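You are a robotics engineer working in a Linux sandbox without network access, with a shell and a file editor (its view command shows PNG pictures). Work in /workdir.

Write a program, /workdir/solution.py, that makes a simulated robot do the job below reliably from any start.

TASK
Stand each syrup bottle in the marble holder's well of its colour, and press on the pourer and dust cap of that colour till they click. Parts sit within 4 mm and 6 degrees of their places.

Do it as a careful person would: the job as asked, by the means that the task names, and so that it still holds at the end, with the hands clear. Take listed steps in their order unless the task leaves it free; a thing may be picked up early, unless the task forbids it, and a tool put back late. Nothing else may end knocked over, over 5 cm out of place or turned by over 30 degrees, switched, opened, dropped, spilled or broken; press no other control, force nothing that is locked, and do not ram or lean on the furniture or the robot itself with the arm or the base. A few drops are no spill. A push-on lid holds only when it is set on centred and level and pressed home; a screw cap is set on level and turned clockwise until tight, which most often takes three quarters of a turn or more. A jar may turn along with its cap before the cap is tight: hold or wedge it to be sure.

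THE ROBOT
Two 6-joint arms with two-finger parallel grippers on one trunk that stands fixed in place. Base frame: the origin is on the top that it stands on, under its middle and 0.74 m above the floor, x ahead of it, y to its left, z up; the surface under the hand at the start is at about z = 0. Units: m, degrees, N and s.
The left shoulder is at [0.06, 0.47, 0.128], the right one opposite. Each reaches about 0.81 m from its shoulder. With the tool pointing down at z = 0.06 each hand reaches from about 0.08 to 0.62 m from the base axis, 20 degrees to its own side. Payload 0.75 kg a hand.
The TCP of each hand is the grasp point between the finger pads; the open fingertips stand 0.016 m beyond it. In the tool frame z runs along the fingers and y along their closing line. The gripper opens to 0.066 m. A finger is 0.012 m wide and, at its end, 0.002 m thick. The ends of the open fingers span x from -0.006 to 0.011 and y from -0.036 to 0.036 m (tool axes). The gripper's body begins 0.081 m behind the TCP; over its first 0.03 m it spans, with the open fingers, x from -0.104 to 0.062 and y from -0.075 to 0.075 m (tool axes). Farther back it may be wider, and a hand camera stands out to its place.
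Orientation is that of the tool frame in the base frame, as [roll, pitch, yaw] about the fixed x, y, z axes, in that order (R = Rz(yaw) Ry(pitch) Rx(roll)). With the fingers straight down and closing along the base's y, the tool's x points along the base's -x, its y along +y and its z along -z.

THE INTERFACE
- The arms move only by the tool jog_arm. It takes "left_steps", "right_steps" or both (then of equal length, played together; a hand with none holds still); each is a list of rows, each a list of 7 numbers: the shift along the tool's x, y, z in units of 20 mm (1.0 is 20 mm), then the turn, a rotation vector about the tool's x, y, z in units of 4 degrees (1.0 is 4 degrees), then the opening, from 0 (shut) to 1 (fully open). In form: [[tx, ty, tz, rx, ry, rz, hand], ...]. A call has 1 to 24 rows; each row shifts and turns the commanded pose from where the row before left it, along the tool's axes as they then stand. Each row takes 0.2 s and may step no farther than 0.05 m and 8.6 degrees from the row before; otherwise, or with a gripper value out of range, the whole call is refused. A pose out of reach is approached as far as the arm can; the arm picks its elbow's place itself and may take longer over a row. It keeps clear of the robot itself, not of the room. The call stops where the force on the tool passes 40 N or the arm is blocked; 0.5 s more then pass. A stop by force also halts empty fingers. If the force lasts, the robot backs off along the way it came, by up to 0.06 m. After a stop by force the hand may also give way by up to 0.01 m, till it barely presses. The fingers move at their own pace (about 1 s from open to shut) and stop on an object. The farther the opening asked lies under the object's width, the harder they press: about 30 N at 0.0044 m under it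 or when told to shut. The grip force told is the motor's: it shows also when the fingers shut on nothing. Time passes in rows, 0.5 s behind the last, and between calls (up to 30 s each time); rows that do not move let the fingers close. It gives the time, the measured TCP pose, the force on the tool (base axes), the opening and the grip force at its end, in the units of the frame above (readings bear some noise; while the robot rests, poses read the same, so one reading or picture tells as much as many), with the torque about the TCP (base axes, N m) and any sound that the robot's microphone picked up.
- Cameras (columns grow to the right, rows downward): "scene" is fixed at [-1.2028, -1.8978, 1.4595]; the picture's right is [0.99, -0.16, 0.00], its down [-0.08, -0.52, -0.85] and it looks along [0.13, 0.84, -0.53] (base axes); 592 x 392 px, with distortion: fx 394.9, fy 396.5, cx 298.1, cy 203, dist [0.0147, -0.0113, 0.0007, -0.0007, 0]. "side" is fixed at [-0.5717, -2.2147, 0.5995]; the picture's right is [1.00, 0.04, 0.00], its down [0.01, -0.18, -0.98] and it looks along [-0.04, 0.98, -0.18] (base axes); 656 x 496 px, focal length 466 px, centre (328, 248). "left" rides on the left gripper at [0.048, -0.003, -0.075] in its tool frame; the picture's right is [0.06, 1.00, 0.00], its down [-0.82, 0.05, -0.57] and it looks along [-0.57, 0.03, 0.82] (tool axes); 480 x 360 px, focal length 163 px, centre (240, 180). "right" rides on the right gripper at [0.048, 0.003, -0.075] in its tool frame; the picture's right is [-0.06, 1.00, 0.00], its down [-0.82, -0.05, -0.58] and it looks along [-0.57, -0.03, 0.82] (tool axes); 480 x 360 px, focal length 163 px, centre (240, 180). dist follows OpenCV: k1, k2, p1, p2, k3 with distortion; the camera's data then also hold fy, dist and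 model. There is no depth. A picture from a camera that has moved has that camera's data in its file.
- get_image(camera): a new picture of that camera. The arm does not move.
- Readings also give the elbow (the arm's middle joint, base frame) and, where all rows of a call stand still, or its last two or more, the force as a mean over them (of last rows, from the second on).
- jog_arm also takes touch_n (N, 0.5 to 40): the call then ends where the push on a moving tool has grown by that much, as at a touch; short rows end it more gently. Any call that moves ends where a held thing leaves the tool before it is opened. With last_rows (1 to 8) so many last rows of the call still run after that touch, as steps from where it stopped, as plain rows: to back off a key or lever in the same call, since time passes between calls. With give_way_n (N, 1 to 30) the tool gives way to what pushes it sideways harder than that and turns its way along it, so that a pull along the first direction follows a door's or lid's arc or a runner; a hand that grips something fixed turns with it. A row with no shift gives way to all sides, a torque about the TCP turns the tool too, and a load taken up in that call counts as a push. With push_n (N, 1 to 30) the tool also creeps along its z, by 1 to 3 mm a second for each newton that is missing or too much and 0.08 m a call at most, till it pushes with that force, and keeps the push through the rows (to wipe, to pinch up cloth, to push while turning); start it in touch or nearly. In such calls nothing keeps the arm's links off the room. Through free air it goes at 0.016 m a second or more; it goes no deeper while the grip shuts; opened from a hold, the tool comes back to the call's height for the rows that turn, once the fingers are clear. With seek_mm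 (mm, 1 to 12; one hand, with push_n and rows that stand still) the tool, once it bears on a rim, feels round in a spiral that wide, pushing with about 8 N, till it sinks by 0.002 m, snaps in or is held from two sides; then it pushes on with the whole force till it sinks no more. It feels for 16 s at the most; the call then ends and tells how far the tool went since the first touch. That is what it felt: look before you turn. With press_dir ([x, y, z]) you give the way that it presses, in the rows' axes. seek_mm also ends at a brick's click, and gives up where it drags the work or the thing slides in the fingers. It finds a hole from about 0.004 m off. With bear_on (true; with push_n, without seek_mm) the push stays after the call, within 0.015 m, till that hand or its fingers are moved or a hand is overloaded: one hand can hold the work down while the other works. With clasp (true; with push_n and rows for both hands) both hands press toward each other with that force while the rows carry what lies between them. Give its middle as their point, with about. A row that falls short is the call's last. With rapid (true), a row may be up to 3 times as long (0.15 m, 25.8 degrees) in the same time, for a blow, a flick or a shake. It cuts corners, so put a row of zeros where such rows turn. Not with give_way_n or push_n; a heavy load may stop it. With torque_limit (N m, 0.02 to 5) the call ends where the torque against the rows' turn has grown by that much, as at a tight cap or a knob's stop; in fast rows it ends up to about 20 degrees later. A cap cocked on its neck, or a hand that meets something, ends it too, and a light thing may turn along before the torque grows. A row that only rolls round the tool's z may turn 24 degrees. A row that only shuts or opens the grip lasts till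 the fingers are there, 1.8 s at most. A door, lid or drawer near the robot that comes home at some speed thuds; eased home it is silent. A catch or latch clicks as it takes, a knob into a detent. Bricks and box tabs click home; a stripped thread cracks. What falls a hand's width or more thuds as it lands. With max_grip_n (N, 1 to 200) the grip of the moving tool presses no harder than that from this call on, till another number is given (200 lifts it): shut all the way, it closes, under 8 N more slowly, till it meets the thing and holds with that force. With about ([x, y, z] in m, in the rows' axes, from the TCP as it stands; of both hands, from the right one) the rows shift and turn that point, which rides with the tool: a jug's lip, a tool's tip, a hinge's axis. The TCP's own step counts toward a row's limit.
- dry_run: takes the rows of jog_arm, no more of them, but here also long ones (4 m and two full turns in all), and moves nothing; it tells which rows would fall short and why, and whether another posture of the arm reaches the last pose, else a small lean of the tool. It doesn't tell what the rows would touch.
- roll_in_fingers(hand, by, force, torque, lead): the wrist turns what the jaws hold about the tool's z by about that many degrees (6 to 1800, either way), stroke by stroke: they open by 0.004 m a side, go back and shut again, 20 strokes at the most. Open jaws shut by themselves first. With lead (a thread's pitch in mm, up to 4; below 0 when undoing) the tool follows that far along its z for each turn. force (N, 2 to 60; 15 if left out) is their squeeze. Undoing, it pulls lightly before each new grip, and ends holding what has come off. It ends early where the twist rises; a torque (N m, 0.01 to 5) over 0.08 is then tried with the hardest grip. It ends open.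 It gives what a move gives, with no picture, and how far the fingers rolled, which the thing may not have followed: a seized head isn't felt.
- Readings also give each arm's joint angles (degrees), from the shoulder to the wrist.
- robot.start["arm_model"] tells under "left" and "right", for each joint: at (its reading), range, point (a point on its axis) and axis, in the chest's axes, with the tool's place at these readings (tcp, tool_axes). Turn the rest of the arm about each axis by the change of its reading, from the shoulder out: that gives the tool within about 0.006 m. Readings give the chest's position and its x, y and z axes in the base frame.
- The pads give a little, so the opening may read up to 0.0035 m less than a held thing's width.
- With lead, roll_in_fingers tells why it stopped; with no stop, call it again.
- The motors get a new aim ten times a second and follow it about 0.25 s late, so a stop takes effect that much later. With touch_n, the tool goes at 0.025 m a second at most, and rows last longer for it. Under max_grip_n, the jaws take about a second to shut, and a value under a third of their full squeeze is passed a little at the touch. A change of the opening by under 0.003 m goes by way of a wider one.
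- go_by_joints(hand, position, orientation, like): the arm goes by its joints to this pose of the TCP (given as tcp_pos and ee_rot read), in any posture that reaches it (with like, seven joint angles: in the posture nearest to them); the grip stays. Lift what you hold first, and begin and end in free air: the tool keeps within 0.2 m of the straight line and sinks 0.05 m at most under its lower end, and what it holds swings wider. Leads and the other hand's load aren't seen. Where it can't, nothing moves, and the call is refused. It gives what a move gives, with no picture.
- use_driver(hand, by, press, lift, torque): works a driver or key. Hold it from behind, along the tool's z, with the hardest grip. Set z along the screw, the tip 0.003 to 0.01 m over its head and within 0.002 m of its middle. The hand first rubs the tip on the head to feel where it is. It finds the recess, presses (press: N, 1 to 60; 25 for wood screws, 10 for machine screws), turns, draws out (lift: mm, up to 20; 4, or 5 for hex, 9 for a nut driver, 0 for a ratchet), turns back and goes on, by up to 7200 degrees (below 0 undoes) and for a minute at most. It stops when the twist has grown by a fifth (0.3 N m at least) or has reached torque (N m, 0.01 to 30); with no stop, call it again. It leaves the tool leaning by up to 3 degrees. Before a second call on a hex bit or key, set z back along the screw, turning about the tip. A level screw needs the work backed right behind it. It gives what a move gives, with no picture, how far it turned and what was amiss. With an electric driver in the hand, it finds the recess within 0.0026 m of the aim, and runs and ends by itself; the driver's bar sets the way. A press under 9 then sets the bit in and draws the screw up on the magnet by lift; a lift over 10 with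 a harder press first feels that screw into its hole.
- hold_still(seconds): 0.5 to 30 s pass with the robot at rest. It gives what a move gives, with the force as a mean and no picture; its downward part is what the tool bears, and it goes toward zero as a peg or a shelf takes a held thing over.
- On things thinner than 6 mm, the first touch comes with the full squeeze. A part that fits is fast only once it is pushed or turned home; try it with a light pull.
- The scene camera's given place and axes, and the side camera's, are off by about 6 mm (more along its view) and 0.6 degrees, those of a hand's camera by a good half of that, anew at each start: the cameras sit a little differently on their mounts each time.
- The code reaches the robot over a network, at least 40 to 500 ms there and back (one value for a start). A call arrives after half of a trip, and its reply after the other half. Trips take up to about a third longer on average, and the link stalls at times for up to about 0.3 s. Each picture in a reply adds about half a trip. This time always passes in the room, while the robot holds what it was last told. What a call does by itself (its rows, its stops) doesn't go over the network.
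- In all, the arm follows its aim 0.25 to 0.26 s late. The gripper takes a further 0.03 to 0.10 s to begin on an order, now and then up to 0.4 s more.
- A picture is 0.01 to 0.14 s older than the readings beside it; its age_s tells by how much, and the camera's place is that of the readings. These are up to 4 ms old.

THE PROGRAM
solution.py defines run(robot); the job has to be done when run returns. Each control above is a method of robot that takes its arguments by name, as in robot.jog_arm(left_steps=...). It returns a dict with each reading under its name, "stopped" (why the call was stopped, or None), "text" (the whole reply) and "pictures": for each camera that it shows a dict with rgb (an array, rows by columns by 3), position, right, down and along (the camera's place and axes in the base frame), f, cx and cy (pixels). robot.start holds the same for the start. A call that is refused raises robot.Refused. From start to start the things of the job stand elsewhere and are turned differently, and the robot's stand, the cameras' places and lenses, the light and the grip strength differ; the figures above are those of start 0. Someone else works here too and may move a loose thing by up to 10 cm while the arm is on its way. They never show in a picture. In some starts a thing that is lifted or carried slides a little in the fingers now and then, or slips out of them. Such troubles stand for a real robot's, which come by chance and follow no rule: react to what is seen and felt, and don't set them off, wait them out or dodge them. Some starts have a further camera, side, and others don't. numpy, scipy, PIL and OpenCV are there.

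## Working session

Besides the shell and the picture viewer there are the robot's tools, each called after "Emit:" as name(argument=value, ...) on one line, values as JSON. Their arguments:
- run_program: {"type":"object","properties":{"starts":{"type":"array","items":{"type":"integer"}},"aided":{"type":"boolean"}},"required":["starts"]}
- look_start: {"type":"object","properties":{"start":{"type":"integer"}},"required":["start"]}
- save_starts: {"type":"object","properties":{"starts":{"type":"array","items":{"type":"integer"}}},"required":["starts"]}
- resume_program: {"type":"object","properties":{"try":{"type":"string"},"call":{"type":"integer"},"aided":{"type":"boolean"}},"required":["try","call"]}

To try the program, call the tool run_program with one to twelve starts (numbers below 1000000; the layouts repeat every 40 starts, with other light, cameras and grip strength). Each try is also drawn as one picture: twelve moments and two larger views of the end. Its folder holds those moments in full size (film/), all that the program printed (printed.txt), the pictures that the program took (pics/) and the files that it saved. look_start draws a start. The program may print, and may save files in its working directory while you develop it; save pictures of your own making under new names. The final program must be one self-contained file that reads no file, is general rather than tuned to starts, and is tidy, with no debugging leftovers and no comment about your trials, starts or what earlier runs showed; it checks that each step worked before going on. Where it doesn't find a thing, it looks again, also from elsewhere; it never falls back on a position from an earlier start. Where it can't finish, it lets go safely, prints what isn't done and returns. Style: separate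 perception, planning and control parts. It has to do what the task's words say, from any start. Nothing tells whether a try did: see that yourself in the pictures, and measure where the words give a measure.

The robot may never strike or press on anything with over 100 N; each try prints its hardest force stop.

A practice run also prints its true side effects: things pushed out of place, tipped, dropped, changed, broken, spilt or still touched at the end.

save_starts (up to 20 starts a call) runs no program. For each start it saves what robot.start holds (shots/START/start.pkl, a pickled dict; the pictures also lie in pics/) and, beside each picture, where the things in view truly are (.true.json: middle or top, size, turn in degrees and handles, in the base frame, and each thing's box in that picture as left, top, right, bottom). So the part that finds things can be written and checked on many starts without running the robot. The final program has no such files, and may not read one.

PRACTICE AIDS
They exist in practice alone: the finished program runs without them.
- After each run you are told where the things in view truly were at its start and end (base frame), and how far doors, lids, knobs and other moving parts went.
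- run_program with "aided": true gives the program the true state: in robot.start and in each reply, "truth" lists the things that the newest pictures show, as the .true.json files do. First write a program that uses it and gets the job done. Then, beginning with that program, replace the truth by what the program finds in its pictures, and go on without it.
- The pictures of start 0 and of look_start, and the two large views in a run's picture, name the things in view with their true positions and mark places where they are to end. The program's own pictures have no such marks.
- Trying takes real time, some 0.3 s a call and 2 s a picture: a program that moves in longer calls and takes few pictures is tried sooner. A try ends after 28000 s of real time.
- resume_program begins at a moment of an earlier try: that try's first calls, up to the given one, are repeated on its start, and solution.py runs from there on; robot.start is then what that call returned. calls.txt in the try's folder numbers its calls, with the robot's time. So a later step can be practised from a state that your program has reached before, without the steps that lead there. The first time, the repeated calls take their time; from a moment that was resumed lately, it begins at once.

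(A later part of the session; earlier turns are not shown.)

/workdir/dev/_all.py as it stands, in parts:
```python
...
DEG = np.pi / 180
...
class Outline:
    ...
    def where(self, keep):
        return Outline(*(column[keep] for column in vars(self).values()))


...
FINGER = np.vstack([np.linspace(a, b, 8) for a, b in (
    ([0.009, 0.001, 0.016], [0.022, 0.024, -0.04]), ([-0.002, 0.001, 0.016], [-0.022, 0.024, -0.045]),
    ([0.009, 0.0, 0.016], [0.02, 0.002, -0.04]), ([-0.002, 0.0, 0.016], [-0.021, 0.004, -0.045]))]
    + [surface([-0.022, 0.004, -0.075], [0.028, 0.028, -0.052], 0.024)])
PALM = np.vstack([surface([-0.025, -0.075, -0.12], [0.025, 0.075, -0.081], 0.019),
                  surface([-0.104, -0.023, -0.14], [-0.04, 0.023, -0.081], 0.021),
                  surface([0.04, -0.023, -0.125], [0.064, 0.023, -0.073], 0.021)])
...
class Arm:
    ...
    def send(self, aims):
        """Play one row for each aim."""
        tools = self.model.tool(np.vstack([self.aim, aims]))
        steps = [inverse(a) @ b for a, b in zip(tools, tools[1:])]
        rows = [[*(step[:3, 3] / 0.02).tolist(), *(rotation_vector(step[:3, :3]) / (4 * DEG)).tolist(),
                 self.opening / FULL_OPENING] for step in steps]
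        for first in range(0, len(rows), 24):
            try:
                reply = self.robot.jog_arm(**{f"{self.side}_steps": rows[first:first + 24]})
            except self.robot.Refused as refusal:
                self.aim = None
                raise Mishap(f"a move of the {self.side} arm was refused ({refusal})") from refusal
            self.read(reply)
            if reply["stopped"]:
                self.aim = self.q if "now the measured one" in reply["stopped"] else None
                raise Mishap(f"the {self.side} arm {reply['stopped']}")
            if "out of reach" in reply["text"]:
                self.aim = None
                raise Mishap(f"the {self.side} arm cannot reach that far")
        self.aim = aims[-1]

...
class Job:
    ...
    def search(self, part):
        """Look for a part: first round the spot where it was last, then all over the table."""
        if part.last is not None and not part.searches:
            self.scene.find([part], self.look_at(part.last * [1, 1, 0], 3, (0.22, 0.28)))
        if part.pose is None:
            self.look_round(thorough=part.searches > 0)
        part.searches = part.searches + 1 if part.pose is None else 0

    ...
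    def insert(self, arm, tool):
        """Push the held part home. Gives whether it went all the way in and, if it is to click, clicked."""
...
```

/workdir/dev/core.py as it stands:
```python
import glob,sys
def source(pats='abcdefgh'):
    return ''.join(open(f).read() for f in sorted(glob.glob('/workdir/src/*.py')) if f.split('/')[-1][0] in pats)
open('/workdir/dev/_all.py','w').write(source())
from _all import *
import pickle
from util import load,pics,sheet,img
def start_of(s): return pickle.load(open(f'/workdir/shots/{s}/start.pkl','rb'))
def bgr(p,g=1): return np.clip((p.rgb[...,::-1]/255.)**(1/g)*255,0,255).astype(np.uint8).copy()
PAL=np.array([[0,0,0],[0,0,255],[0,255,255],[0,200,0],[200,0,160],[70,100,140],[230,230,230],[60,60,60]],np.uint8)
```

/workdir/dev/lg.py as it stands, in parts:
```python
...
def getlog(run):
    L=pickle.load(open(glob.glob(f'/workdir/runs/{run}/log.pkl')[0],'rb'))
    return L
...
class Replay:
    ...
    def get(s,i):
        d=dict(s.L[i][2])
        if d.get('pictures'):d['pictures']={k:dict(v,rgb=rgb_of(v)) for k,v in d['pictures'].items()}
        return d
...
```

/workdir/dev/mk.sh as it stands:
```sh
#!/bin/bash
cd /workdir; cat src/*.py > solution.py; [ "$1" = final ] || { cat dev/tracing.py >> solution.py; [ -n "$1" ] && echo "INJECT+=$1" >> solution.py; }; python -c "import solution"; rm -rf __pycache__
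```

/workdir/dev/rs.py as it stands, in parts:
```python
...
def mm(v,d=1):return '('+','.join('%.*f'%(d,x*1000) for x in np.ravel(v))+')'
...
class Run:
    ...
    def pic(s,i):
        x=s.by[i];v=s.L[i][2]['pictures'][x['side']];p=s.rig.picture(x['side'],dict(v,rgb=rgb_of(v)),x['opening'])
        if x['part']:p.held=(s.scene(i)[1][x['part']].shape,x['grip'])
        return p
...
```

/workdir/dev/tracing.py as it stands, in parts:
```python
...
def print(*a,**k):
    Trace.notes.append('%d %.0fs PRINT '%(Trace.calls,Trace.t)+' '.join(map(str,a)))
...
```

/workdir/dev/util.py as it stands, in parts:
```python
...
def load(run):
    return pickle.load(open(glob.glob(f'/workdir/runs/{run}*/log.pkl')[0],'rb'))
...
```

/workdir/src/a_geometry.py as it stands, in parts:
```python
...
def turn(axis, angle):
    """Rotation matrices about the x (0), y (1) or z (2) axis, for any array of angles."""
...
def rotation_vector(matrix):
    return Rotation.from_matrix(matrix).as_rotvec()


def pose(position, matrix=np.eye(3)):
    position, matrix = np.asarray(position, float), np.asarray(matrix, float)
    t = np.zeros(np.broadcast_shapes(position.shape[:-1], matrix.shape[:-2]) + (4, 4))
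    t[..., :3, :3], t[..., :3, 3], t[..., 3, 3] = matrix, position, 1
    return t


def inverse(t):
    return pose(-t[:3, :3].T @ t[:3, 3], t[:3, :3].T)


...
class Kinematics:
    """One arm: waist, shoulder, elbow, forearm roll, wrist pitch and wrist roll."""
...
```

```bash
cd /workdir && awk '$1>=125 && $1<=232' runs/019_start73/notes.txt | cut -c1-170 | head -70
```

```text
127 252s  released TRUE(1,-2,0) tilt 0
127 252s == take green bottle left at (157,215,123) slope 10 cost 1 
130 256s  recognise green bottle e(0,1,-1) lean 0
131 259s  settled in 1 (0.9,-0.2,-0.8)
132 259s  recognise green bottle e(0,1,-0) lean 0
132 259s  measure green bottle 2 q0.89/175 d(-0.0,0.1,0.2) e(0,1,0)
135 265s  lowered in 3 (2.1,-0.4,-1.1) 
137 266s  gripped hold(3.8,0.0,7.7) ax(-9.8,0.3) -> hold(4.9,-0.2,7.5) ax(-9.3,0.8) w 24.7 e(1,1,0)
139 268s  held hold(5.0,-0.2,7.4) ax(-8.9,0.9) q0.81/93 w 24.7 e(0,1,1) lean 1 T1
141 272s STOPPED stopped in row 1 (left hand): the held thing left the tool; the commanded pose is now the measured one
141 272s PRINT Trying another way: the left arm stopped in row 1 (left hand): the held thing left the tool; the commanded pose is now the measured one.
152 294s FIND 3 gb:e(2,1,-3)L
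152 294s == take purple bottle left at (185,410,125) slope 26 cost 2 
158 313s  recognise purple bottle e(1,1,1) lean 0
160 319s  settled in 2 (0.4,0.2,0.1)
161 319s  recognise purple bottle e(2,2,2) lean 0
161 319s  measure purple bottle 2 q0.87/219 d(-0.9,-1.6,-1.9) e(1,0,-0)
167 328s  lowered in 6 (-1.0,-0.8,1.3) 
169 329s  gripped hold(4.7,0.0,8.5) ax(-26.1,0.0) -> hold(6.4,-0.2,7.6) ax(-26.7,-0.2) w 24.7 e(3,2,0)
171 331s  held hold(6.4,-0.2,7.5) ax(-26.7,-0.1) q0.69/113 w 24.7 e(2,2,1) lean 1 T1
175 343s carried final (330,-35,139) slope 27 q (-62,28,72,-1,53,16)
176 343s  held hold(6.5,-0.2,7.5) ax(-26.8,-0.0) q0.72/113 w 24.7 e(-2,1,1) lean 1 T1
176 343s  holder 1 q0.86/37 d(-0.9,0.1,0.4) (-0.1,0.2,0.4)
178 349s  settled in 2 (0.0,0.1,1.9)
179 349s  held hold(6.5,-0.3,7.5) ax(-26.8,0.0) q0.77/113 w 24.7 e(-1,0,0) lean 0 T1
179 349s  holder 2 q0.90/78 d(-0.6,-0.0,0.4) (-0.2,0.2,0.2)
179 349s  over TRUE(0,-1,42) tilt 1
183 356s  lowered in 4 (0.6,0.5,-0.2) TRUE(1,-1,0) tilt 0
184 357s  bear 4 (1.2,0.0,-0.4) TRUE(1,-1,0) tilt 0
188 362s  released TRUE(-1,0,0) tilt 0
188 362s == take green bottle left at (45,143,27) slope 2 cost 13 L
193 372s  recognise green bottle e(2,1,-0) lean 90
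195 378s  settled in 2 (-0.3,-0.3,-1.0)
196 378s  recognise green bottle e(2,1,-2) lean 91
196 378s  measure green bottle 2 q0.93/134 d(0.5,0.3,1.5) e(2,1,-1)
200 385s  lowered in 4 (1.3,0.3,-0.5) 
202 386s  gripped hold(0.9,0.0,7.0) ax(-89.6,0.2) -> hold(0.6,-0.0,7.4) ax(-90.0,0.4) w 24.3 e(1,1,-0)
204 388s  held hold(1.1,0.1,7.9) ax(-77.0,0.0) q0.96/46 w 23.6 e(1,1,-2) lean 77 T78
204 388s PRINT Trying another way: the left arm has no clear way.
205 392s STOPPED stopped in row 7 (left hand): the held thing left the tool; the commanded pose is now the measured one
205 392s PRINT While drawing back, the left arm stopped in row 7 (left hand): the held thing left the tool; the commanded pose is now the measured one.
214 413s FIND 3 gb:e(2,0,-1)L
214 413s == take green bottle left at (112,75,29) slope 15 cost 14 L
217 423s  recognise green bottle e(1,1,-0) lean 90
219 430s  settled in 2 (-0.7,-0.6,-0.2)
220 430s  recognise green bottle e(1,0,1) lean 90
220 430s  measure green bottle 2 q0.88/160 d(1.0,0.8,-0.3) e(2,1,-0)
223 435s  lowered in 3 (0.6,0.4,0.2) 
225 436s  gripped hold(3.7,0.0,8.8) ax(104.9,0.2) -> hold(5.0,-0.0,9.2) ax(106.0,0.4) w 24.3 e(1,0,1)
227 438s  held hold(4.5,0.0,9.7) ax(94.7,0.5) q0.93/45 w 23.6 e(0,1,-0) lean 80 T81
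227 438s PRINT Trying another way: the left arm has no clear way.
228 444s PRINT Trying another way: the left arm has no clear way.
229 446s PRINT Trying another way: the green bottle cannot be set there as it is held.
230 449s PRINT Trying another way: the left arm has no clear way.
231 452s PRINT Trying another way: the left arm has no clear way.
232 453s PRINT Trying another way: the left arm has no clear way.
```

```bash
cd /workdir/dev && cat short.py; python short.py 019_start49 472 482 | cut -c1-260; cat > t49.py <<'E'
from rs import *
R=Run('019_start49')
for i in range(474,483):
    n,k,r=R.L[i];print(i,n,r.get('right_tcp_pos'),r.get('right_ee_rot'),r.get('right_wrist_force'),r.get('right_grip_width'),r.get('right_finger_force'))
    for t in r.get('truth',[]):
        if 'red' in t['name'] or 'blood' in t['name']:print('    ',t['name'],t['centre'],t['tilt'])
ims=[bgr(R.pic(i),1.4) for i in (464,472,481,484)if i in R.by]
cv2.imwrite('/tmp/a.png',np.vstack([np.hstack(ims[:2]),np.hstack((ims[2:]*2)[:2])]))
print([i for i in R.by if 460<i<495])
E
python t49.py
```

```text
import sys
from rs import *
R=Run(sys.argv[1]);L=R.L
for i in range(int(sys.argv[2]),int(sys.argv[3])):
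    n,k,r=L[i]
    if n=='get_image':print(i,n,k);continue
    side='left' if 'left_steps' in k or k.get('hand')=='left' else 'right'
    if 'refused' in r:print(i,n,r);continue
    rows=k.get(side+'_steps',[])
    print(i,n,side,len(rows),'t%.1f'%r['t'],mm(r[side+'_tcp_pos'],0),np.round(r[side+'_joint angles']),'F',np.round(r[side+'_wrist_force']),'w%.1f'%(r[side+'_grip_width']*1000),r['stopped'],r.get('heard',''))
    if len(sys.argv)>4 and i==int(sys.argv[4]):print(r['text'])
472 get_image {'camera': 'right'}
473 jog_arm right 5 t960.4 (159,41,218) [79. 19.  0. 68.  1. 74.  8.] F [2. 7. 3.] w13.9 None 
474 jog_arm right 8 t962.9 (158,41,206) [79. 19.  0. 70.  1. 72.  8.] F [0. 0. 2.] w13.9 None 
475 jog_arm right 5 t964.6 (158,43,199) [79. 19.  0. 72.  1. 69.  8.] F [2. 4. 7.] w13.9 None 
476 jog_arm right 4 t966.3 (159,44,198) [79. 19.  0. 72.  1. 69.  8.] F [1. 2. 9.] w13.9 None 
477 jog_arm right 5 t968.1 (159,44,198) [79. 19.  0. 72.  1. 68.  8.] F [ 1.  3. 11.] w13.9 None snap
478 jog_arm right 3 t969.5 (160,42,198) [79. 19.  0. 72.  0. 69.  8.] F [-1. -5. -5.] w13.9 None 
479 jog_arm right 1 t970.9 (160,43,198) [79. 19.  0. 72.  0. 68.  8.] F [-1. -2. -3.] w40.1 None 
480 jog_arm right 7 t973.1 (160,43,263) [79. 20.  0. 58.  0. 81.  8.] F [-2. -6. -3.] w40.1 None 
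481 get_image {'camera': 'right'}
474 jog_arm [0.1585, 0.0409, 0.2065] [176.2, 18.8, -110.5] [0.3, 0.2, 2.3] 0.0139 21.7
     blood orange syrup bottle [0.162, 0.041, 0.077] 0
     red pourer [0.161, 0.042, 0.154] 0
     red dust cap [0.161, 0.043, 0.187] 1
475 jog_arm [0.1585, 0.0428, 0.1986] [176.1, 19.4, -110.5] [1.6, 3.5, 6.9] 0.0139 21.8
     blood orange syrup bottle [0.162, 0.042, 0.077] 1
     red pourer [0.162, 0.044, 0.155] 2
     red dust cap [0.162, 0.045, 0.178] 0
476 jog_arm [0.1587, 0.0437, 0.1984] [176.1, 19.6, -110.6] [1.3, 2.1, 8.7] 0.0139 21.9
     blood orange syrup bottle [0.162, 0.043, 0.077] 2
     red pourer [0.162, 0.045, 0.155] 2
     red dust cap [0.162, 0.046, 0.178] 0
477 jog_arm [0.1588, 0.0438, 0.1976] [176.0, 20.1, -110.6] [1.2, 2.7, 11.4] 0.0139 21.7
     blood orange syrup bottle [0.162, 0.043, 0.077] 2
     red pourer [0.162, 0.046, 0.155] 2
     red dust cap [0.162, 0.047, 0.178] 0
478 jog_arm [0.1595, 0.0423, 0.1976] [176.3, 19.7, -110.5] [-0.8, -4.8, -4.7] 0.0139 21.8
     blood orange syrup bottle [0.162, 0.044, 0.077] 1
     red pourer [0.162, 0.045, 0.155] 1
     red dust cap [0.162, 0.045, 0.177] 1
479 jog_arm [0.1596, 0.0429, 0.1978] [176.4, 19.9, -110.2] [-0.7, -2.2, -3.2] 0.0401 0.0
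     blood orange syrup bottle [0.158, 0.044, 0.078] 5
     red pourer [0.153, 0.048, 0.156] 5
     red dust cap [0.151, 0.049, 0.178] 5
480 jog_arm [0.1601, 0.0429, 0.2628] [176.6, 20.4, -109.4] [-2.1, -6.5, -3.0] 0.0401 0.1
     blood orange syrup bottle [0.142, 0.053, 0.105] 0
     red pourer [0.142, 0.053, 0.182] 0
     red dust cap [0.142, 0.053, 0.205] 0
481 get_image None None None None None
     blood orange syrup bottle [0.142, 0.053, 0.105] 0
     red pourer [0.142, 0.053, 0.182] 0
     red dust cap [0.142, 0.053, 0.205] 0
482 jog_arm [0.3114, -0.4719, 0.3011] [178.4, 0.7, -179.3] [2.5, 0.8, 2.8] 0.0401 0.0
     blood orange syrup bottle [0.142, 0.053, 0.105] 0
     red pourer [0.142, 0.053, 0.182] 0
     red dust cap [0.142, 0.053, 0.205] 0
[461, 464, 470, 472, 481, 485, 487, 490, 492, 494]
```

View /tmp/a.png

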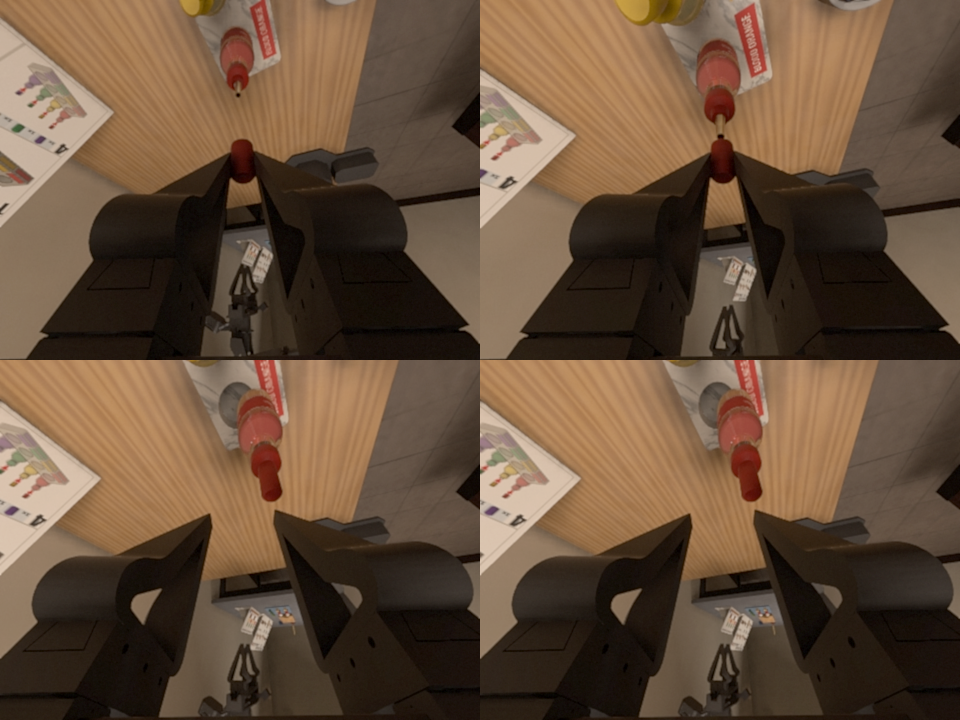

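```bash
cd /workdir/dev && python short.py 019_start59 290 297 295 | cut -c1-700; python - <<'E'
from rs import *
R=Run('019_start59')
for i,(n,k,r) in enumerate(R.L):
    if 'out of reach' in r.get('text',''):print(i,r['text'].split('\n')[0][:330],np.round(r['right_joint angles']),mm(r['right_tcp_pos'],0))
print(R.rig.arms['right'].limits/DEG)
E
cd ..; python - <<'E'
import sys;sys.path.insert(0,'dev')
from rs import *
import collections
for d in sorted(glob.glob('/workdir/runs/01[0-9]_*/log.pkl')):
    L=getlog(d.split('/')[-2])
    for i,(n,k,r) in enumerate(L):
        t=r.get('text','')
        if 'out of reach' in t and '019_start59' not in d:
            s='left' if 'left_steps' in k else 'right';print(d[14:26],i,t[max(0,t.index('out of reach')-60):][:200].replace('\n',' '),np.round(r[s+'_joint angles']))
E
```

```text
290 jog_arm right 24 t543.1 (239,-328,251) [ 43. -13.   0. 102.  -6. 110. 132.] F [4. 4. 2.] w51.4 None 
291 jog_arm right 6 t545.1 (188,-402,251) [ 35. -24.   0. 113.  -6. 117. 161.] F [3. 3. 2.] w51.4 None 
292 jog_arm right 6 t547.0 (189,-400,129) [ 35. -18.   0. 132.  -5.  92. 164.] F [ 1. -1.  3.] w51.4 None 
293 jog_arm right 1 t547.9 (189,-400,129) [ 35. -18.   0. 133.  -5.  92. 164.] F [1. 0. 3.] w51.4 None 
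294 get_image {'camera': 'right'}
295 jog_arm right 12 t549.5 (180,-410,97) [ 34. -17.   0. 139.  -5.  86. 164.] F [0. 1. 2.] w51.4 None 
t: 549.5
left_tcp_pos: [0.3039, 0.4695, 0.298]
left_ee_rot: [-179.9, -0.4, 179.4]
left_wrist_force: [-0.3, 0.4, 0.3]
left_moment: [-0.05, 0.02, 0.03]
left_grip_width: 0.0508
left_finger_force: 0.1
left_joint angles: [0.0, -20.0, 0.0, 97.0, 0.1, 103.4, -0.6]
left_elbow: [0.0131, 0.47, 0.4301]
right_tcp_pos: [0.1802, -0.4103, 0.0974]
right_ee_rot: [-176.2, 27.8, 52.8]
right_wrist_force: [0.1, 1.0, 2.4]
right_moment: [-0.03, 0.03, -0.05]
right_grip_width: 0.0514
right_finger_force: 0.0
right_joint angles: [33.9, -16.7, 0.0, 138.7, -5.1, 85.7, 163.7]
right_elbow: [0.036, -0.4859, 0.4321]
right hand out of reach, approached as far as the arm can: row 3 (row 3: the arm would meet the robot's body; short by 0.004 m and 0.0 degrees)
right joints allow a turn about the tool's z of: [10.0, -330.0]
chest position: [-0.0, 0.0001, 0.1281]
chest axes: [[1.0, 0.0, 0.0], [0.0, 1.0, 0.0], [0.0, 0.0, 1.0]]
296 go_by_joints right 0 t550.5 (180,-410,97) [ 34. -17.   0. 139.  -5.  86. 164.] F [-1. -0.  0.] w51.4 None 
295 t: 549.5 [ 34. -17.   0. 139.  -5.  86. 164.] (180,-410,97)
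303 t: 569.1 [  10.  -19.    0.  140.   10.   85. -166.] (182,-413,99)
311 t: 588.3 [ 40. -18.   0. 139.  -8.  86. 159.] (179,-408,100)
318 t: 603.2 [ 31. -30.   0. 144.  -2.  77. -21.] (181,-407,98)
325 t: 616.0 [  10.  -19.    0.  140.   10.   85. -165.] (182,-412,100)
333 t: 636.3 [ 40. -18.   0. 139.  -8.  86. 158.] (180,-407,100)
340 t: 650.0 [ 20. -30.   0. 146.   4.  75.  14.] (180,-415,90)
346 t: 661.1 [ 57. -28.   0. 146. -20.  82. 132.] (178,-409,102)
353 t: 679.3 [  -4.  -26.    0.  144.   19.   83. -146.] (183,-415,105)
359 t: 691.8 [ 30. -30.   0. 144.  -2.  77. -21.] (182,-408,99)
[[-175.  175.]
 [-104.   70.]
 [   2.  178.]
 [-175.  175.]
 [-105.  126.]
 [-175.  175.]]Traceback (most recent call last):
  File "<stdin>", line 6, in <module>
ValueError: too many values to unpack (expected 3)
```

```bash
cd /workdir && cp solution.py /tmp/solution_keep.py && cat src/a_geometry.py > solution.py && cat >> solution.py <<'E'
import re,pickle
def run(robot):
    s=robot.start;side='right'
    K=Kinematics(s['arm_model'][side],np.array(s['chest position']))
    def cur(r):return pose(r[side+'_tcp_pos'],Rotation.from_euler('xyz',r[side+'_ee_rot'],degrees=True).as_matrix())
    out=[];first=True
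    def rows(Ts):
        return [[*((inverse(a)@b)[:3,3]/.02).tolist(),*(rotation_vector((inverse(a)@b)[:3,:3])/(4*DEG)).tolist(),0.78] for a,b in zip(Ts,Ts[1:])]
    for bearing in (0,30,70,-50):
      for tilt,yaw in ((0,0),(0,90),(0,150),(26,0),(26,150),(-15,0),(-30,0),(26,90),(45,150)):
        M=turn(2,bearing*DEG)@turn(2,yaw*DEG)@turn(1,np.pi-tilt*DEG)
        at=lambda r,z:pose(K.shoulder*[1,1,0]+turn(2,bearing*DEG)@[r,0,z],M)
        T0=at(.26,.2)
        try:r=robot.go_by_joints(hand=side,position=T0[:3,3].tolist(),orientation=Rotation.from_matrix(M).as_euler('xyz',degrees=True).tolist())
        except robot.Refused as e:print(bearing,tilt,yaw,'refused');continue
        line=[]
        for z in (.03,.06,.1,.15,.22):
            Ts=[T0,at(.26,z)]+[at(x,z) for x in np.arange(.22,.04,-.01)]
            d=robot.dry_run(right_steps=rows(Ts))
            t=d['text'] if isinstance(d,dict) else str(d)
            if first:print(t[:900]);first=False
            out.append((bearing,tilt,yaw,z,t))
    pickle.dump(out,open('probe.pkl','wb'))
E
```

```text
(no output)
```

Emit:
run_program(starts=[59], aided=true)

```text
start 59: the program ran to its end; ended at 112 s after 216 calls; force stops 0; side effects: none; picture: runs/020_start59/film.png
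truly, at the start (base frame, m): marble bottle holder middle [0.237, 0.054, 0.021], turned 143.0 degrees; blood orange syrup bottle middle [0.304, 0.311, 0.063], turned 15.0 degrees; lemon syrup bottle middle [0.191, 0.413, 0.063], turned -26.0 degrees; mint syrup bottle middle [0.302, 0.492, 0.063], turned 88.0 degrees; blackcurrant syrup bottle middle [0.168, 0.32, 0.063], turned 115.0 degrees; red pourer middle [0.293, -0.441, 0.031], turned 98.0 degrees; yellow pourer middle [0.462, -0.168, 0.031], turned -84.0 degrees; green pourer middle [0.389, -0.369, 0.031], turned -49.0 degrees; syrup leaflet middle [0.533, 0.169, 0.133], turned -84.0 degrees; pourer stand middle [0.218, -0.236, 0.013], turned -80.0 degrees
truly, at the end (base frame, m): marble bottle holder middle [0.237, 0.054, 0.021], turned 143.0 degrees; blood orange syrup bottle middle [0.304, 0.311, 0.063], turned 15.0 degrees; lemon syrup bottle middle [0.191, 0.413, 0.063], turned -26.0 degrees; mint syrup bottle middle [0.302, 0.492, 0.063], turned 88.0 degrees; blackcurrant syrup bottle middle [0.168, 0.32, 0.063], turned 115.0 degrees; red pourer middle [0.293, -0.441, 0.031], turned 98.0 degrees; red dust cap middle [0.192, -0.295, 0.04], turned -43.0 degrees; yellow pourer middle [0.462, -0.168, 0.031], turned -84.0 degrees; green pourer middle [0.389, -0.369, 0.031], turned -49.0 degrees; purple pourer middle [0.177, -0.409, 0.031], turned 84.0 degrees; syrup leaflet middle [0.533, 0.169, 0.133], turned -84.0 degrees; pourer stand middle [0.218, -0.236, 0.013], turned -80.0 degrees
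right hand would fall short: row 11, 12, 13, 14, 15, 16, 17, 18, 19 (row 11: the arm would meet the robot's body; short by 0.007 m and 0.0 degrees; no clear posture reaches the last pose from here)
```

```bash
cd /workdir && dev/mk.sh && python - <<'E'
import pickle,re
out=pickle.load(open('runs/020_start59/probe.pkl','rb'))
import itertools
for k,g in itertools.groupby(out,key=lambda o:o[:3]):
    l=[]
    for b,t,y,z,tx in g:
        m=re.search(r'\(row (\d+): ([^;]*); short by ([\d.]+) m and ([\d.]+)',tx)
        if not m:l.append('%12s'%'ok');continue
        r=.22-.01*(int(m[1])-2)
        l.append('%4.0f+%2.0f %-4s'%(r*1000,float(m[3])*1000,'body' if 'body' in m[2] else m[2][:4]))
    print('%4d %4d %4d'%k,*l)
print(set(re.search(r'\(row \d+: ([^;]*);',o[4])[1] for o in out if '(row' in o[4]))
E
```

```text
   0    0    0  130+ 7 body  120+ 7 body  110+11 body           ok           ok
   0    0   90  160+11 body  160+ 5 body  140+ 6 body   60+ 6 body           ok
   0    0  150  160+ 4 body  140+12 body  120+13 body   50+ 9 body           ok
   0   26    0  190+12 body  150+ 4 body  110+ 5 body           ok           ok
   0   26  150  130+10 body  130+10 body  130+ 6 body           ok           ok
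   0  -15    0  120+ 5 body  120+ 5 body  110+13 body           ok           ok
   0  -30    0  110+13 body  120+ 7 body  110+ 8 body           ok           ok
   0   26   90  160+12 body  160+ 9 body  140+ 5 body   70+10 body           ok
   0   45  150  130+ 7 body  130+11 body  130+ 6 body           ok           ok
  30    0    0  130+ 6 body  120+ 6 body  110+ 9 body           ok           ok
  30    0   90  170+ 6 body  160+10 body  140+13 body   60+ 5 body           ok
  30    0  150  150+ 8 body  140+ 6 body  120+10 body   50+ 9 body           ok
  30   26    0  200+11 body  150+ 4 body  110+ 4 body           ok           ok
  30   26  150  130+ 5 body  130+ 8 body  120+11 body           ok           ok
  30  -15    0  110+12 body  120+ 5 body  110+ 4 body           ok           ok
  30  -30    0  110+12 body  120+ 8 body   90+11 body           ok           ok
  30   26   90  170+ 6 body  160+ 9 body  150+ 4 body   70+10 body           ok
  30   45  150  130+ 3 body  130+11 body  130+ 4 body           ok           ok
  70    0    0  130+ 6 body  120+ 5 body  110+ 7 body           ok           ok
  70    0   90  160+10 body  150+12 body  130+12 body   60+ 5 body           ok
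  70    0  150  150+12 body  140+10 body  120+10 body   50+ 9 body           ok
  70   26    0  190+ 9 body  150+ 4 body  100+12 body           ok           ok
  70   26  150  130+ 8 body  130+ 8 body  120+ 9 body           ok           ok
  70  -15    0  110+12 body  110+12 body  110+ 6 body           ok           ok
  70  -30    0  110+11 body  120+ 6 body  110+ 5 body           ok           ok
  70   26   90  160+10 body  160+ 6 body  130+11 body   70+10 body           ok
  70   45  150  130+ 5 body  130+ 9 body  120+13 body           ok           ok
 -50    0    0  130+10 body  120+ 9 body  120+ 4 body           ok           ok
 -50    0   90  170+ 6 body  160+10 body  140+11 body   60+ 6 body           ok
 -50    0  150  140+ 9 body  130+ 7 body  110+12 body   50+ 8 body           ok
 -50   26    0  200+ 8 body  150+ 4 body  110+ 8 body           ok           ok
 -50   26  150  120+ 7 body  120+10 body  120+ 8 body           ok           ok
 -50  -15    0  120+ 7 body  120+ 8 body  120+ 5 body           ok           ok
 -50  -30    0  120+ 5 body  120+12 body  110+12 body           ok           ok
 -50   26   90  170+ 4 body  160+ 6 body  140+12 body   70+11 body           ok
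 -50   45  150  120+ 5 body  130+ 4 body  120+ 7 body           ok           ok
{"the arm would meet the robot's body"}
```

```bash
cd /workdir/dev && cat > fitbody.py <<'E'
from core import *
import re
out=pickle.load(open('/workdir/runs/020_start59/probe.pkl','rb'))
D={}
for b,t,y,z,tx in out:
    m=re.search(r'\(row (\d+): ([^;]*); short by ([\d.]+) m',tx)
    D.setdefault((t,y,z),[]).append(.22-.01*(int(m[1])-2)+float(m[3]) if m else 0)
keys=[k for k in D if k[2]<.12];true=np.array([np.mean(D[k]) for k in keys])
f=FINGER+[0,.0515/2,0];P=np.vstack([f,f*[1,-1,1],PALM])
rs=np.arange(.26,.04,-.001)
def limits(drums):
    o=[]
    for t,y,z in keys:
        M=turn(2,y*DEG)@turn(1,np.pi-t*DEG);p=(P@M.T+[0,0,z])[None]+rs[:,None,None]*[1,0,0]
        d=np.full(len(rs),1.)
        for R,H in drums:
            a,u=np.hypot(p[...,0],p[...,1])-R,p[...,2]-H
            d=np.minimum(d,(np.hypot(np.maximum(a,0),np.maximum(u,0))+np.minimum(np.maximum(a,u),0)).min(1))
        o.append(rs[np.argmax(d<.002)] if (d<.002).any() else 0)
    return np.array(o)
old=limits([(.104,.025),(.075,.08),(.055,.16)])
res=[]
for R in np.arange(.09,.125,.004):
    for H in np.arange(.06,.14,.005):
        e=limits([(R,H),(.055,.16)])-true;res.append((np.mean(np.where(e<0,3,1)*abs(e)),R,H,e))
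res.sort(key=lambda r:r[0])
for r in res[:4]:print(np.round(r[:3],4))
for k,t,o,e in zip(keys,true,old,res[0][3]):print(k,'%.0f old %+.0f new %+.0f'%(t*1000,(o-t)*1000,e*1000))
E
OMP_NUM_THREADS=1 python fitbody.py
```

```text
[0.01 0.12 0.09]
[0.01 0.11 0.1 ]
[0.01 0.11 0.09]
[0.01 0.11 0.09]
(0, 0, 0.03) 137 old -16 new +7
(0, 0, 0.06) 127 old -6 new +6
(0, 0, 0.1) 120 old -44 new +6
(0, 90, 0.03) 173 old -38 new -0
(0, 90, 0.06) 167 old -36 new -6
(0, 90, 0.1) 148 old -38 new -2
(0, 150, 0.03) 158 old -10 new +2
(0, 150, 0.06) 146 old +2 new +2
(0, 150, 0.1) 129 old -38 new +4
(26, 0, 0.03) 205 old -36 new +4
(26, 0, 0.06) 154 old +15 new +15
(26, 0, 0.1) 115 old +42 new +42
(26, 150, 0.03) 135 old -10 new +4
(26, 150, 0.06) 136 old -42 new +2
(26, 150, 0.1) 131 old -47 new +7
(-15, 0, 0.03) 124 old -9 new +6
(-15, 0, 0.06) 125 old -26 new +5
(-15, 0, 0.1) 120 old -57 new +8
(-30, 0, 0.03) 123 old -5 new +9
(-30, 0, 0.06) 128 old -40 new +4
(-30, 0, 0.1) 114 old -48 new +9
(26, 90, 0.03) 173 old -35 new -0
(26, 90, 0.06) 168 old -38 new -5
(26, 90, 0.1) 148 old -38 new -2
(45, 150, 0.03) 132 old -4 new +10
(45, 150, 0.06) 139 old -40 new +4
(45, 150, 0.1) 132 old -55 new +2
```

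```bash
cd /workdir && sed -n 476,482p runs/019_start49/calls.txt | cut -c1-150; grep -h "TRUTH moved" runs/0*/notes.txt | awk '{print $5,$6,$7}' | sed 's/\[.*//' | sort | uniq -c; cat > solution.py <<'E'
import numpy as np
def show(tag,r):
    print(tag,r['right_tcp_pos'],r['right_wrist_force'],r['right_grip_width'],r['stopped'],[(t['centre'],t['tilt']) for t in r.get('truth',[]) if t['name'] in('red dust cap','blood orange syrup bottle','marble bottle holder')])
def run(robot):
    show('start',robot.start)
    for w in (.3,.45,.6,.6,.75,.9,1,1):
        show(w,robot.jog_arm(right_steps=[[0,0,0,0,0,0,w]]))
    for i in range(3):show('up',robot.jog_arm(right_steps=[[.08,0,-.25,0,0,0,1]]*4))
E
```

```text
476 966.3 s jog_arm
477 968.1 s jog_arm
478 969.5 s jog_arm
479 970.9 s jog_arm
480 973.1 s jog_arm
481 973.4 s get_image
482 978.3 s jog_arm
      1 blood orange syrup
      2 green dust cap
      3 green pourer 
      1 mint syrup bottle
      2 purple dust cap
      1 purple pourer 
     11 red dust cap
      6 red pourer 
      2 yellow dust cap
```

Emit:
resume_program(try="019_start49", call=478, aided=true)

```text
start 49: the program ran to its end; ended at 984 s after 11 calls; force stops 0; side effects: none; picture: runs/021_start49/film.png
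truly, at the start (base frame, m): marble bottle holder middle [0.159, -0.073, 0.021], turned -86.0 degrees; blood orange syrup bottle middle [0.353, -0.168, 0.063], turned 72.0 degrees; lemon syrup bottle middle [0.194, 0.299, 0.063], turned -25.0 degrees; mint syrup bottle middle [0.299, 0.036, 0.063], turned -81.0 degrees; blackcurrant syrup bottle middle [0.296, 0.182, 0.063], turned 89.0 degrees; red pourer middle [0.263, -0.078, 0.031], turned 164.0 degrees; red dust cap middle [0.345, -0.452, 0.04], turned 161.0 degrees; yellow pourer middle [0.345, -0.554, 0.031], turned -55.0 degrees; yellow dust cap middle [0.31, -0.259, 0.04], turned 53.0 degrees; green pourer middle [0.347, 0.119, 0.031], turned -65.0 degrees; green dust cap middle [0.299, -0.306, 0.04], turned 125.0 degrees; purple pourer middle [0.215, -0.366, 0.031], turned 89.0 degrees; purple dust cap middle [0.33, -0.35, 0.04], turned -178.0 degrees; pourer stand middle [0.344, -0.363, 0.013], turned -91.0 degrees; syrup leaflet middle [0.587, -0.139, 0.133], turned -86.0 degrees
truly, at the end (base frame, m): marble bottle holder middle [0.159, -0.073, 0.021], turned -86.0 degrees; blood orange syrup bottle middle [0.163, 0.041, 0.077], turned 96.0 degrees; lemon syrup bottle middle [0.169, -0.034, 0.077], turned -47.0 degrees; mint syrup bottle middle [0.172, -0.111, 0.077], turned -118.0 degrees; blackcurrant syrup bottle middle [0.177, -0.187, 0.077], turned 62.0 degrees; red pourer middle [0.163, 0.041, 0.154], turned 80.0 degrees; red dust cap middle [0.163, 0.041, 0.177], turned -130.0 degrees; yellow pourer middle [0.169, -0.034, 0.154], turned 29.0 degrees; yellow dust cap middle [0.169, -0.034, 0.177], turned 112.0 degrees; green pourer middle [0.172, -0.111, 0.154], turned -90.0 degrees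; purple pourer middle [0.177, -0.187, 0.154], turned 127.0 degrees
start [0.1595, 0.0424, 0.1974] [-0.9, -4.8, -3.9] 0.0139 None [([0.159, -0.073, 0.021], 0), ([0.162, 0.044, 0.077], 1), ([0.162, 0.045, 0.177], 1)]
0.3 [0.1596, 0.0427, 0.1978] [-0.6, -2.0, -3.5] 0.0201 None [([0.159, -0.073, 0.021], 0), ([0.161, 0.044, 0.077], 1), ([0.16, 0.046, 0.178], 1)]
0.45 [0.1598, 0.042, 0.1976] [-0.9, -5.8, -4.8] 0.0299 None [([0.159, -0.073, 0.021], 0), ([0.16, 0.044, 0.078], 3), ([0.156, 0.047, 0.178], 3)]
0.6 [0.1592, 0.0425, 0.1977] [-1.2, -2.6, -3.3] 0.0398 None [([0.159, -0.073, 0.021], 0), ([0.159, 0.044, 0.078], 5), ([0.151, 0.049, 0.178], 5)]
0.6 [0.1593, 0.0425, 0.1977] [-0.9, -2.9, -3.4] 0.0398 None [([0.159, -0.073, 0.021], 0), ([0.159, 0.044, 0.078], 5), ([0.151, 0.049, 0.178], 5)]
0.75 [0.16, 0.0432, 0.1982] [0.0, 1.6, -3.2] 0.0496 None [([0.159, -0.073, 0.021], 0), ([0.157, 0.045, 0.079], 7), ([0.147, 0.051, 0.179], 7)]
0.9 [0.1605, 0.0431, 0.1983] [0.5, -0.3, -0.7] 0.0598 None [([0.159, -0.073, 0.021], 0), ([0.163, 0.041, 0.077], 0), ([0.163, 0.041, 0.177], 0)]
1 [0.1597, 0.0433, 0.1985] [-0.2, -2.6, -2.1] 0.066 None [([0.159, -0.073, 0.021], 0), ([0.163, 0.041, 0.077], 0), ([0.163, 0.041, 0.177], 0)]
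1 [0.1597, 0.0434, 0.1987] [-0.1, -1.6, -1.3] 0.066 None [([0.159, -0.073, 0.021], 0), ([0.163, 0.041, 0.077], 0), ([0.163, 0.041, 0.177], 0)]
up [0.1579, 0.0345, 0.2124] [1.9, 6.8, 0.7] 0.066 None [([0.159, -0.073, 0.021], 0), ([0.163, 0.041, 0.077], 0), ([0.163, 0.041, 0.177], 0)]
up [0.1558, 0.0216, 0.231] [1.0, 7.2, 1.3] 0.066 None [([0.159, -0.073, 0.021], 0), ([0.163, 0.041, 0.077], 0), ([0.163, 0.041, 0.177], 0)]
up [0.1533, 0.0094, 0.2472] [1.8, 6.4, 1.6] 0.066 None [([0.159, -0.073, 0.021], 0), ([0.163, 0.041, 0.077], 0), ([0.163, 0.041, 0.177], 0)]
```

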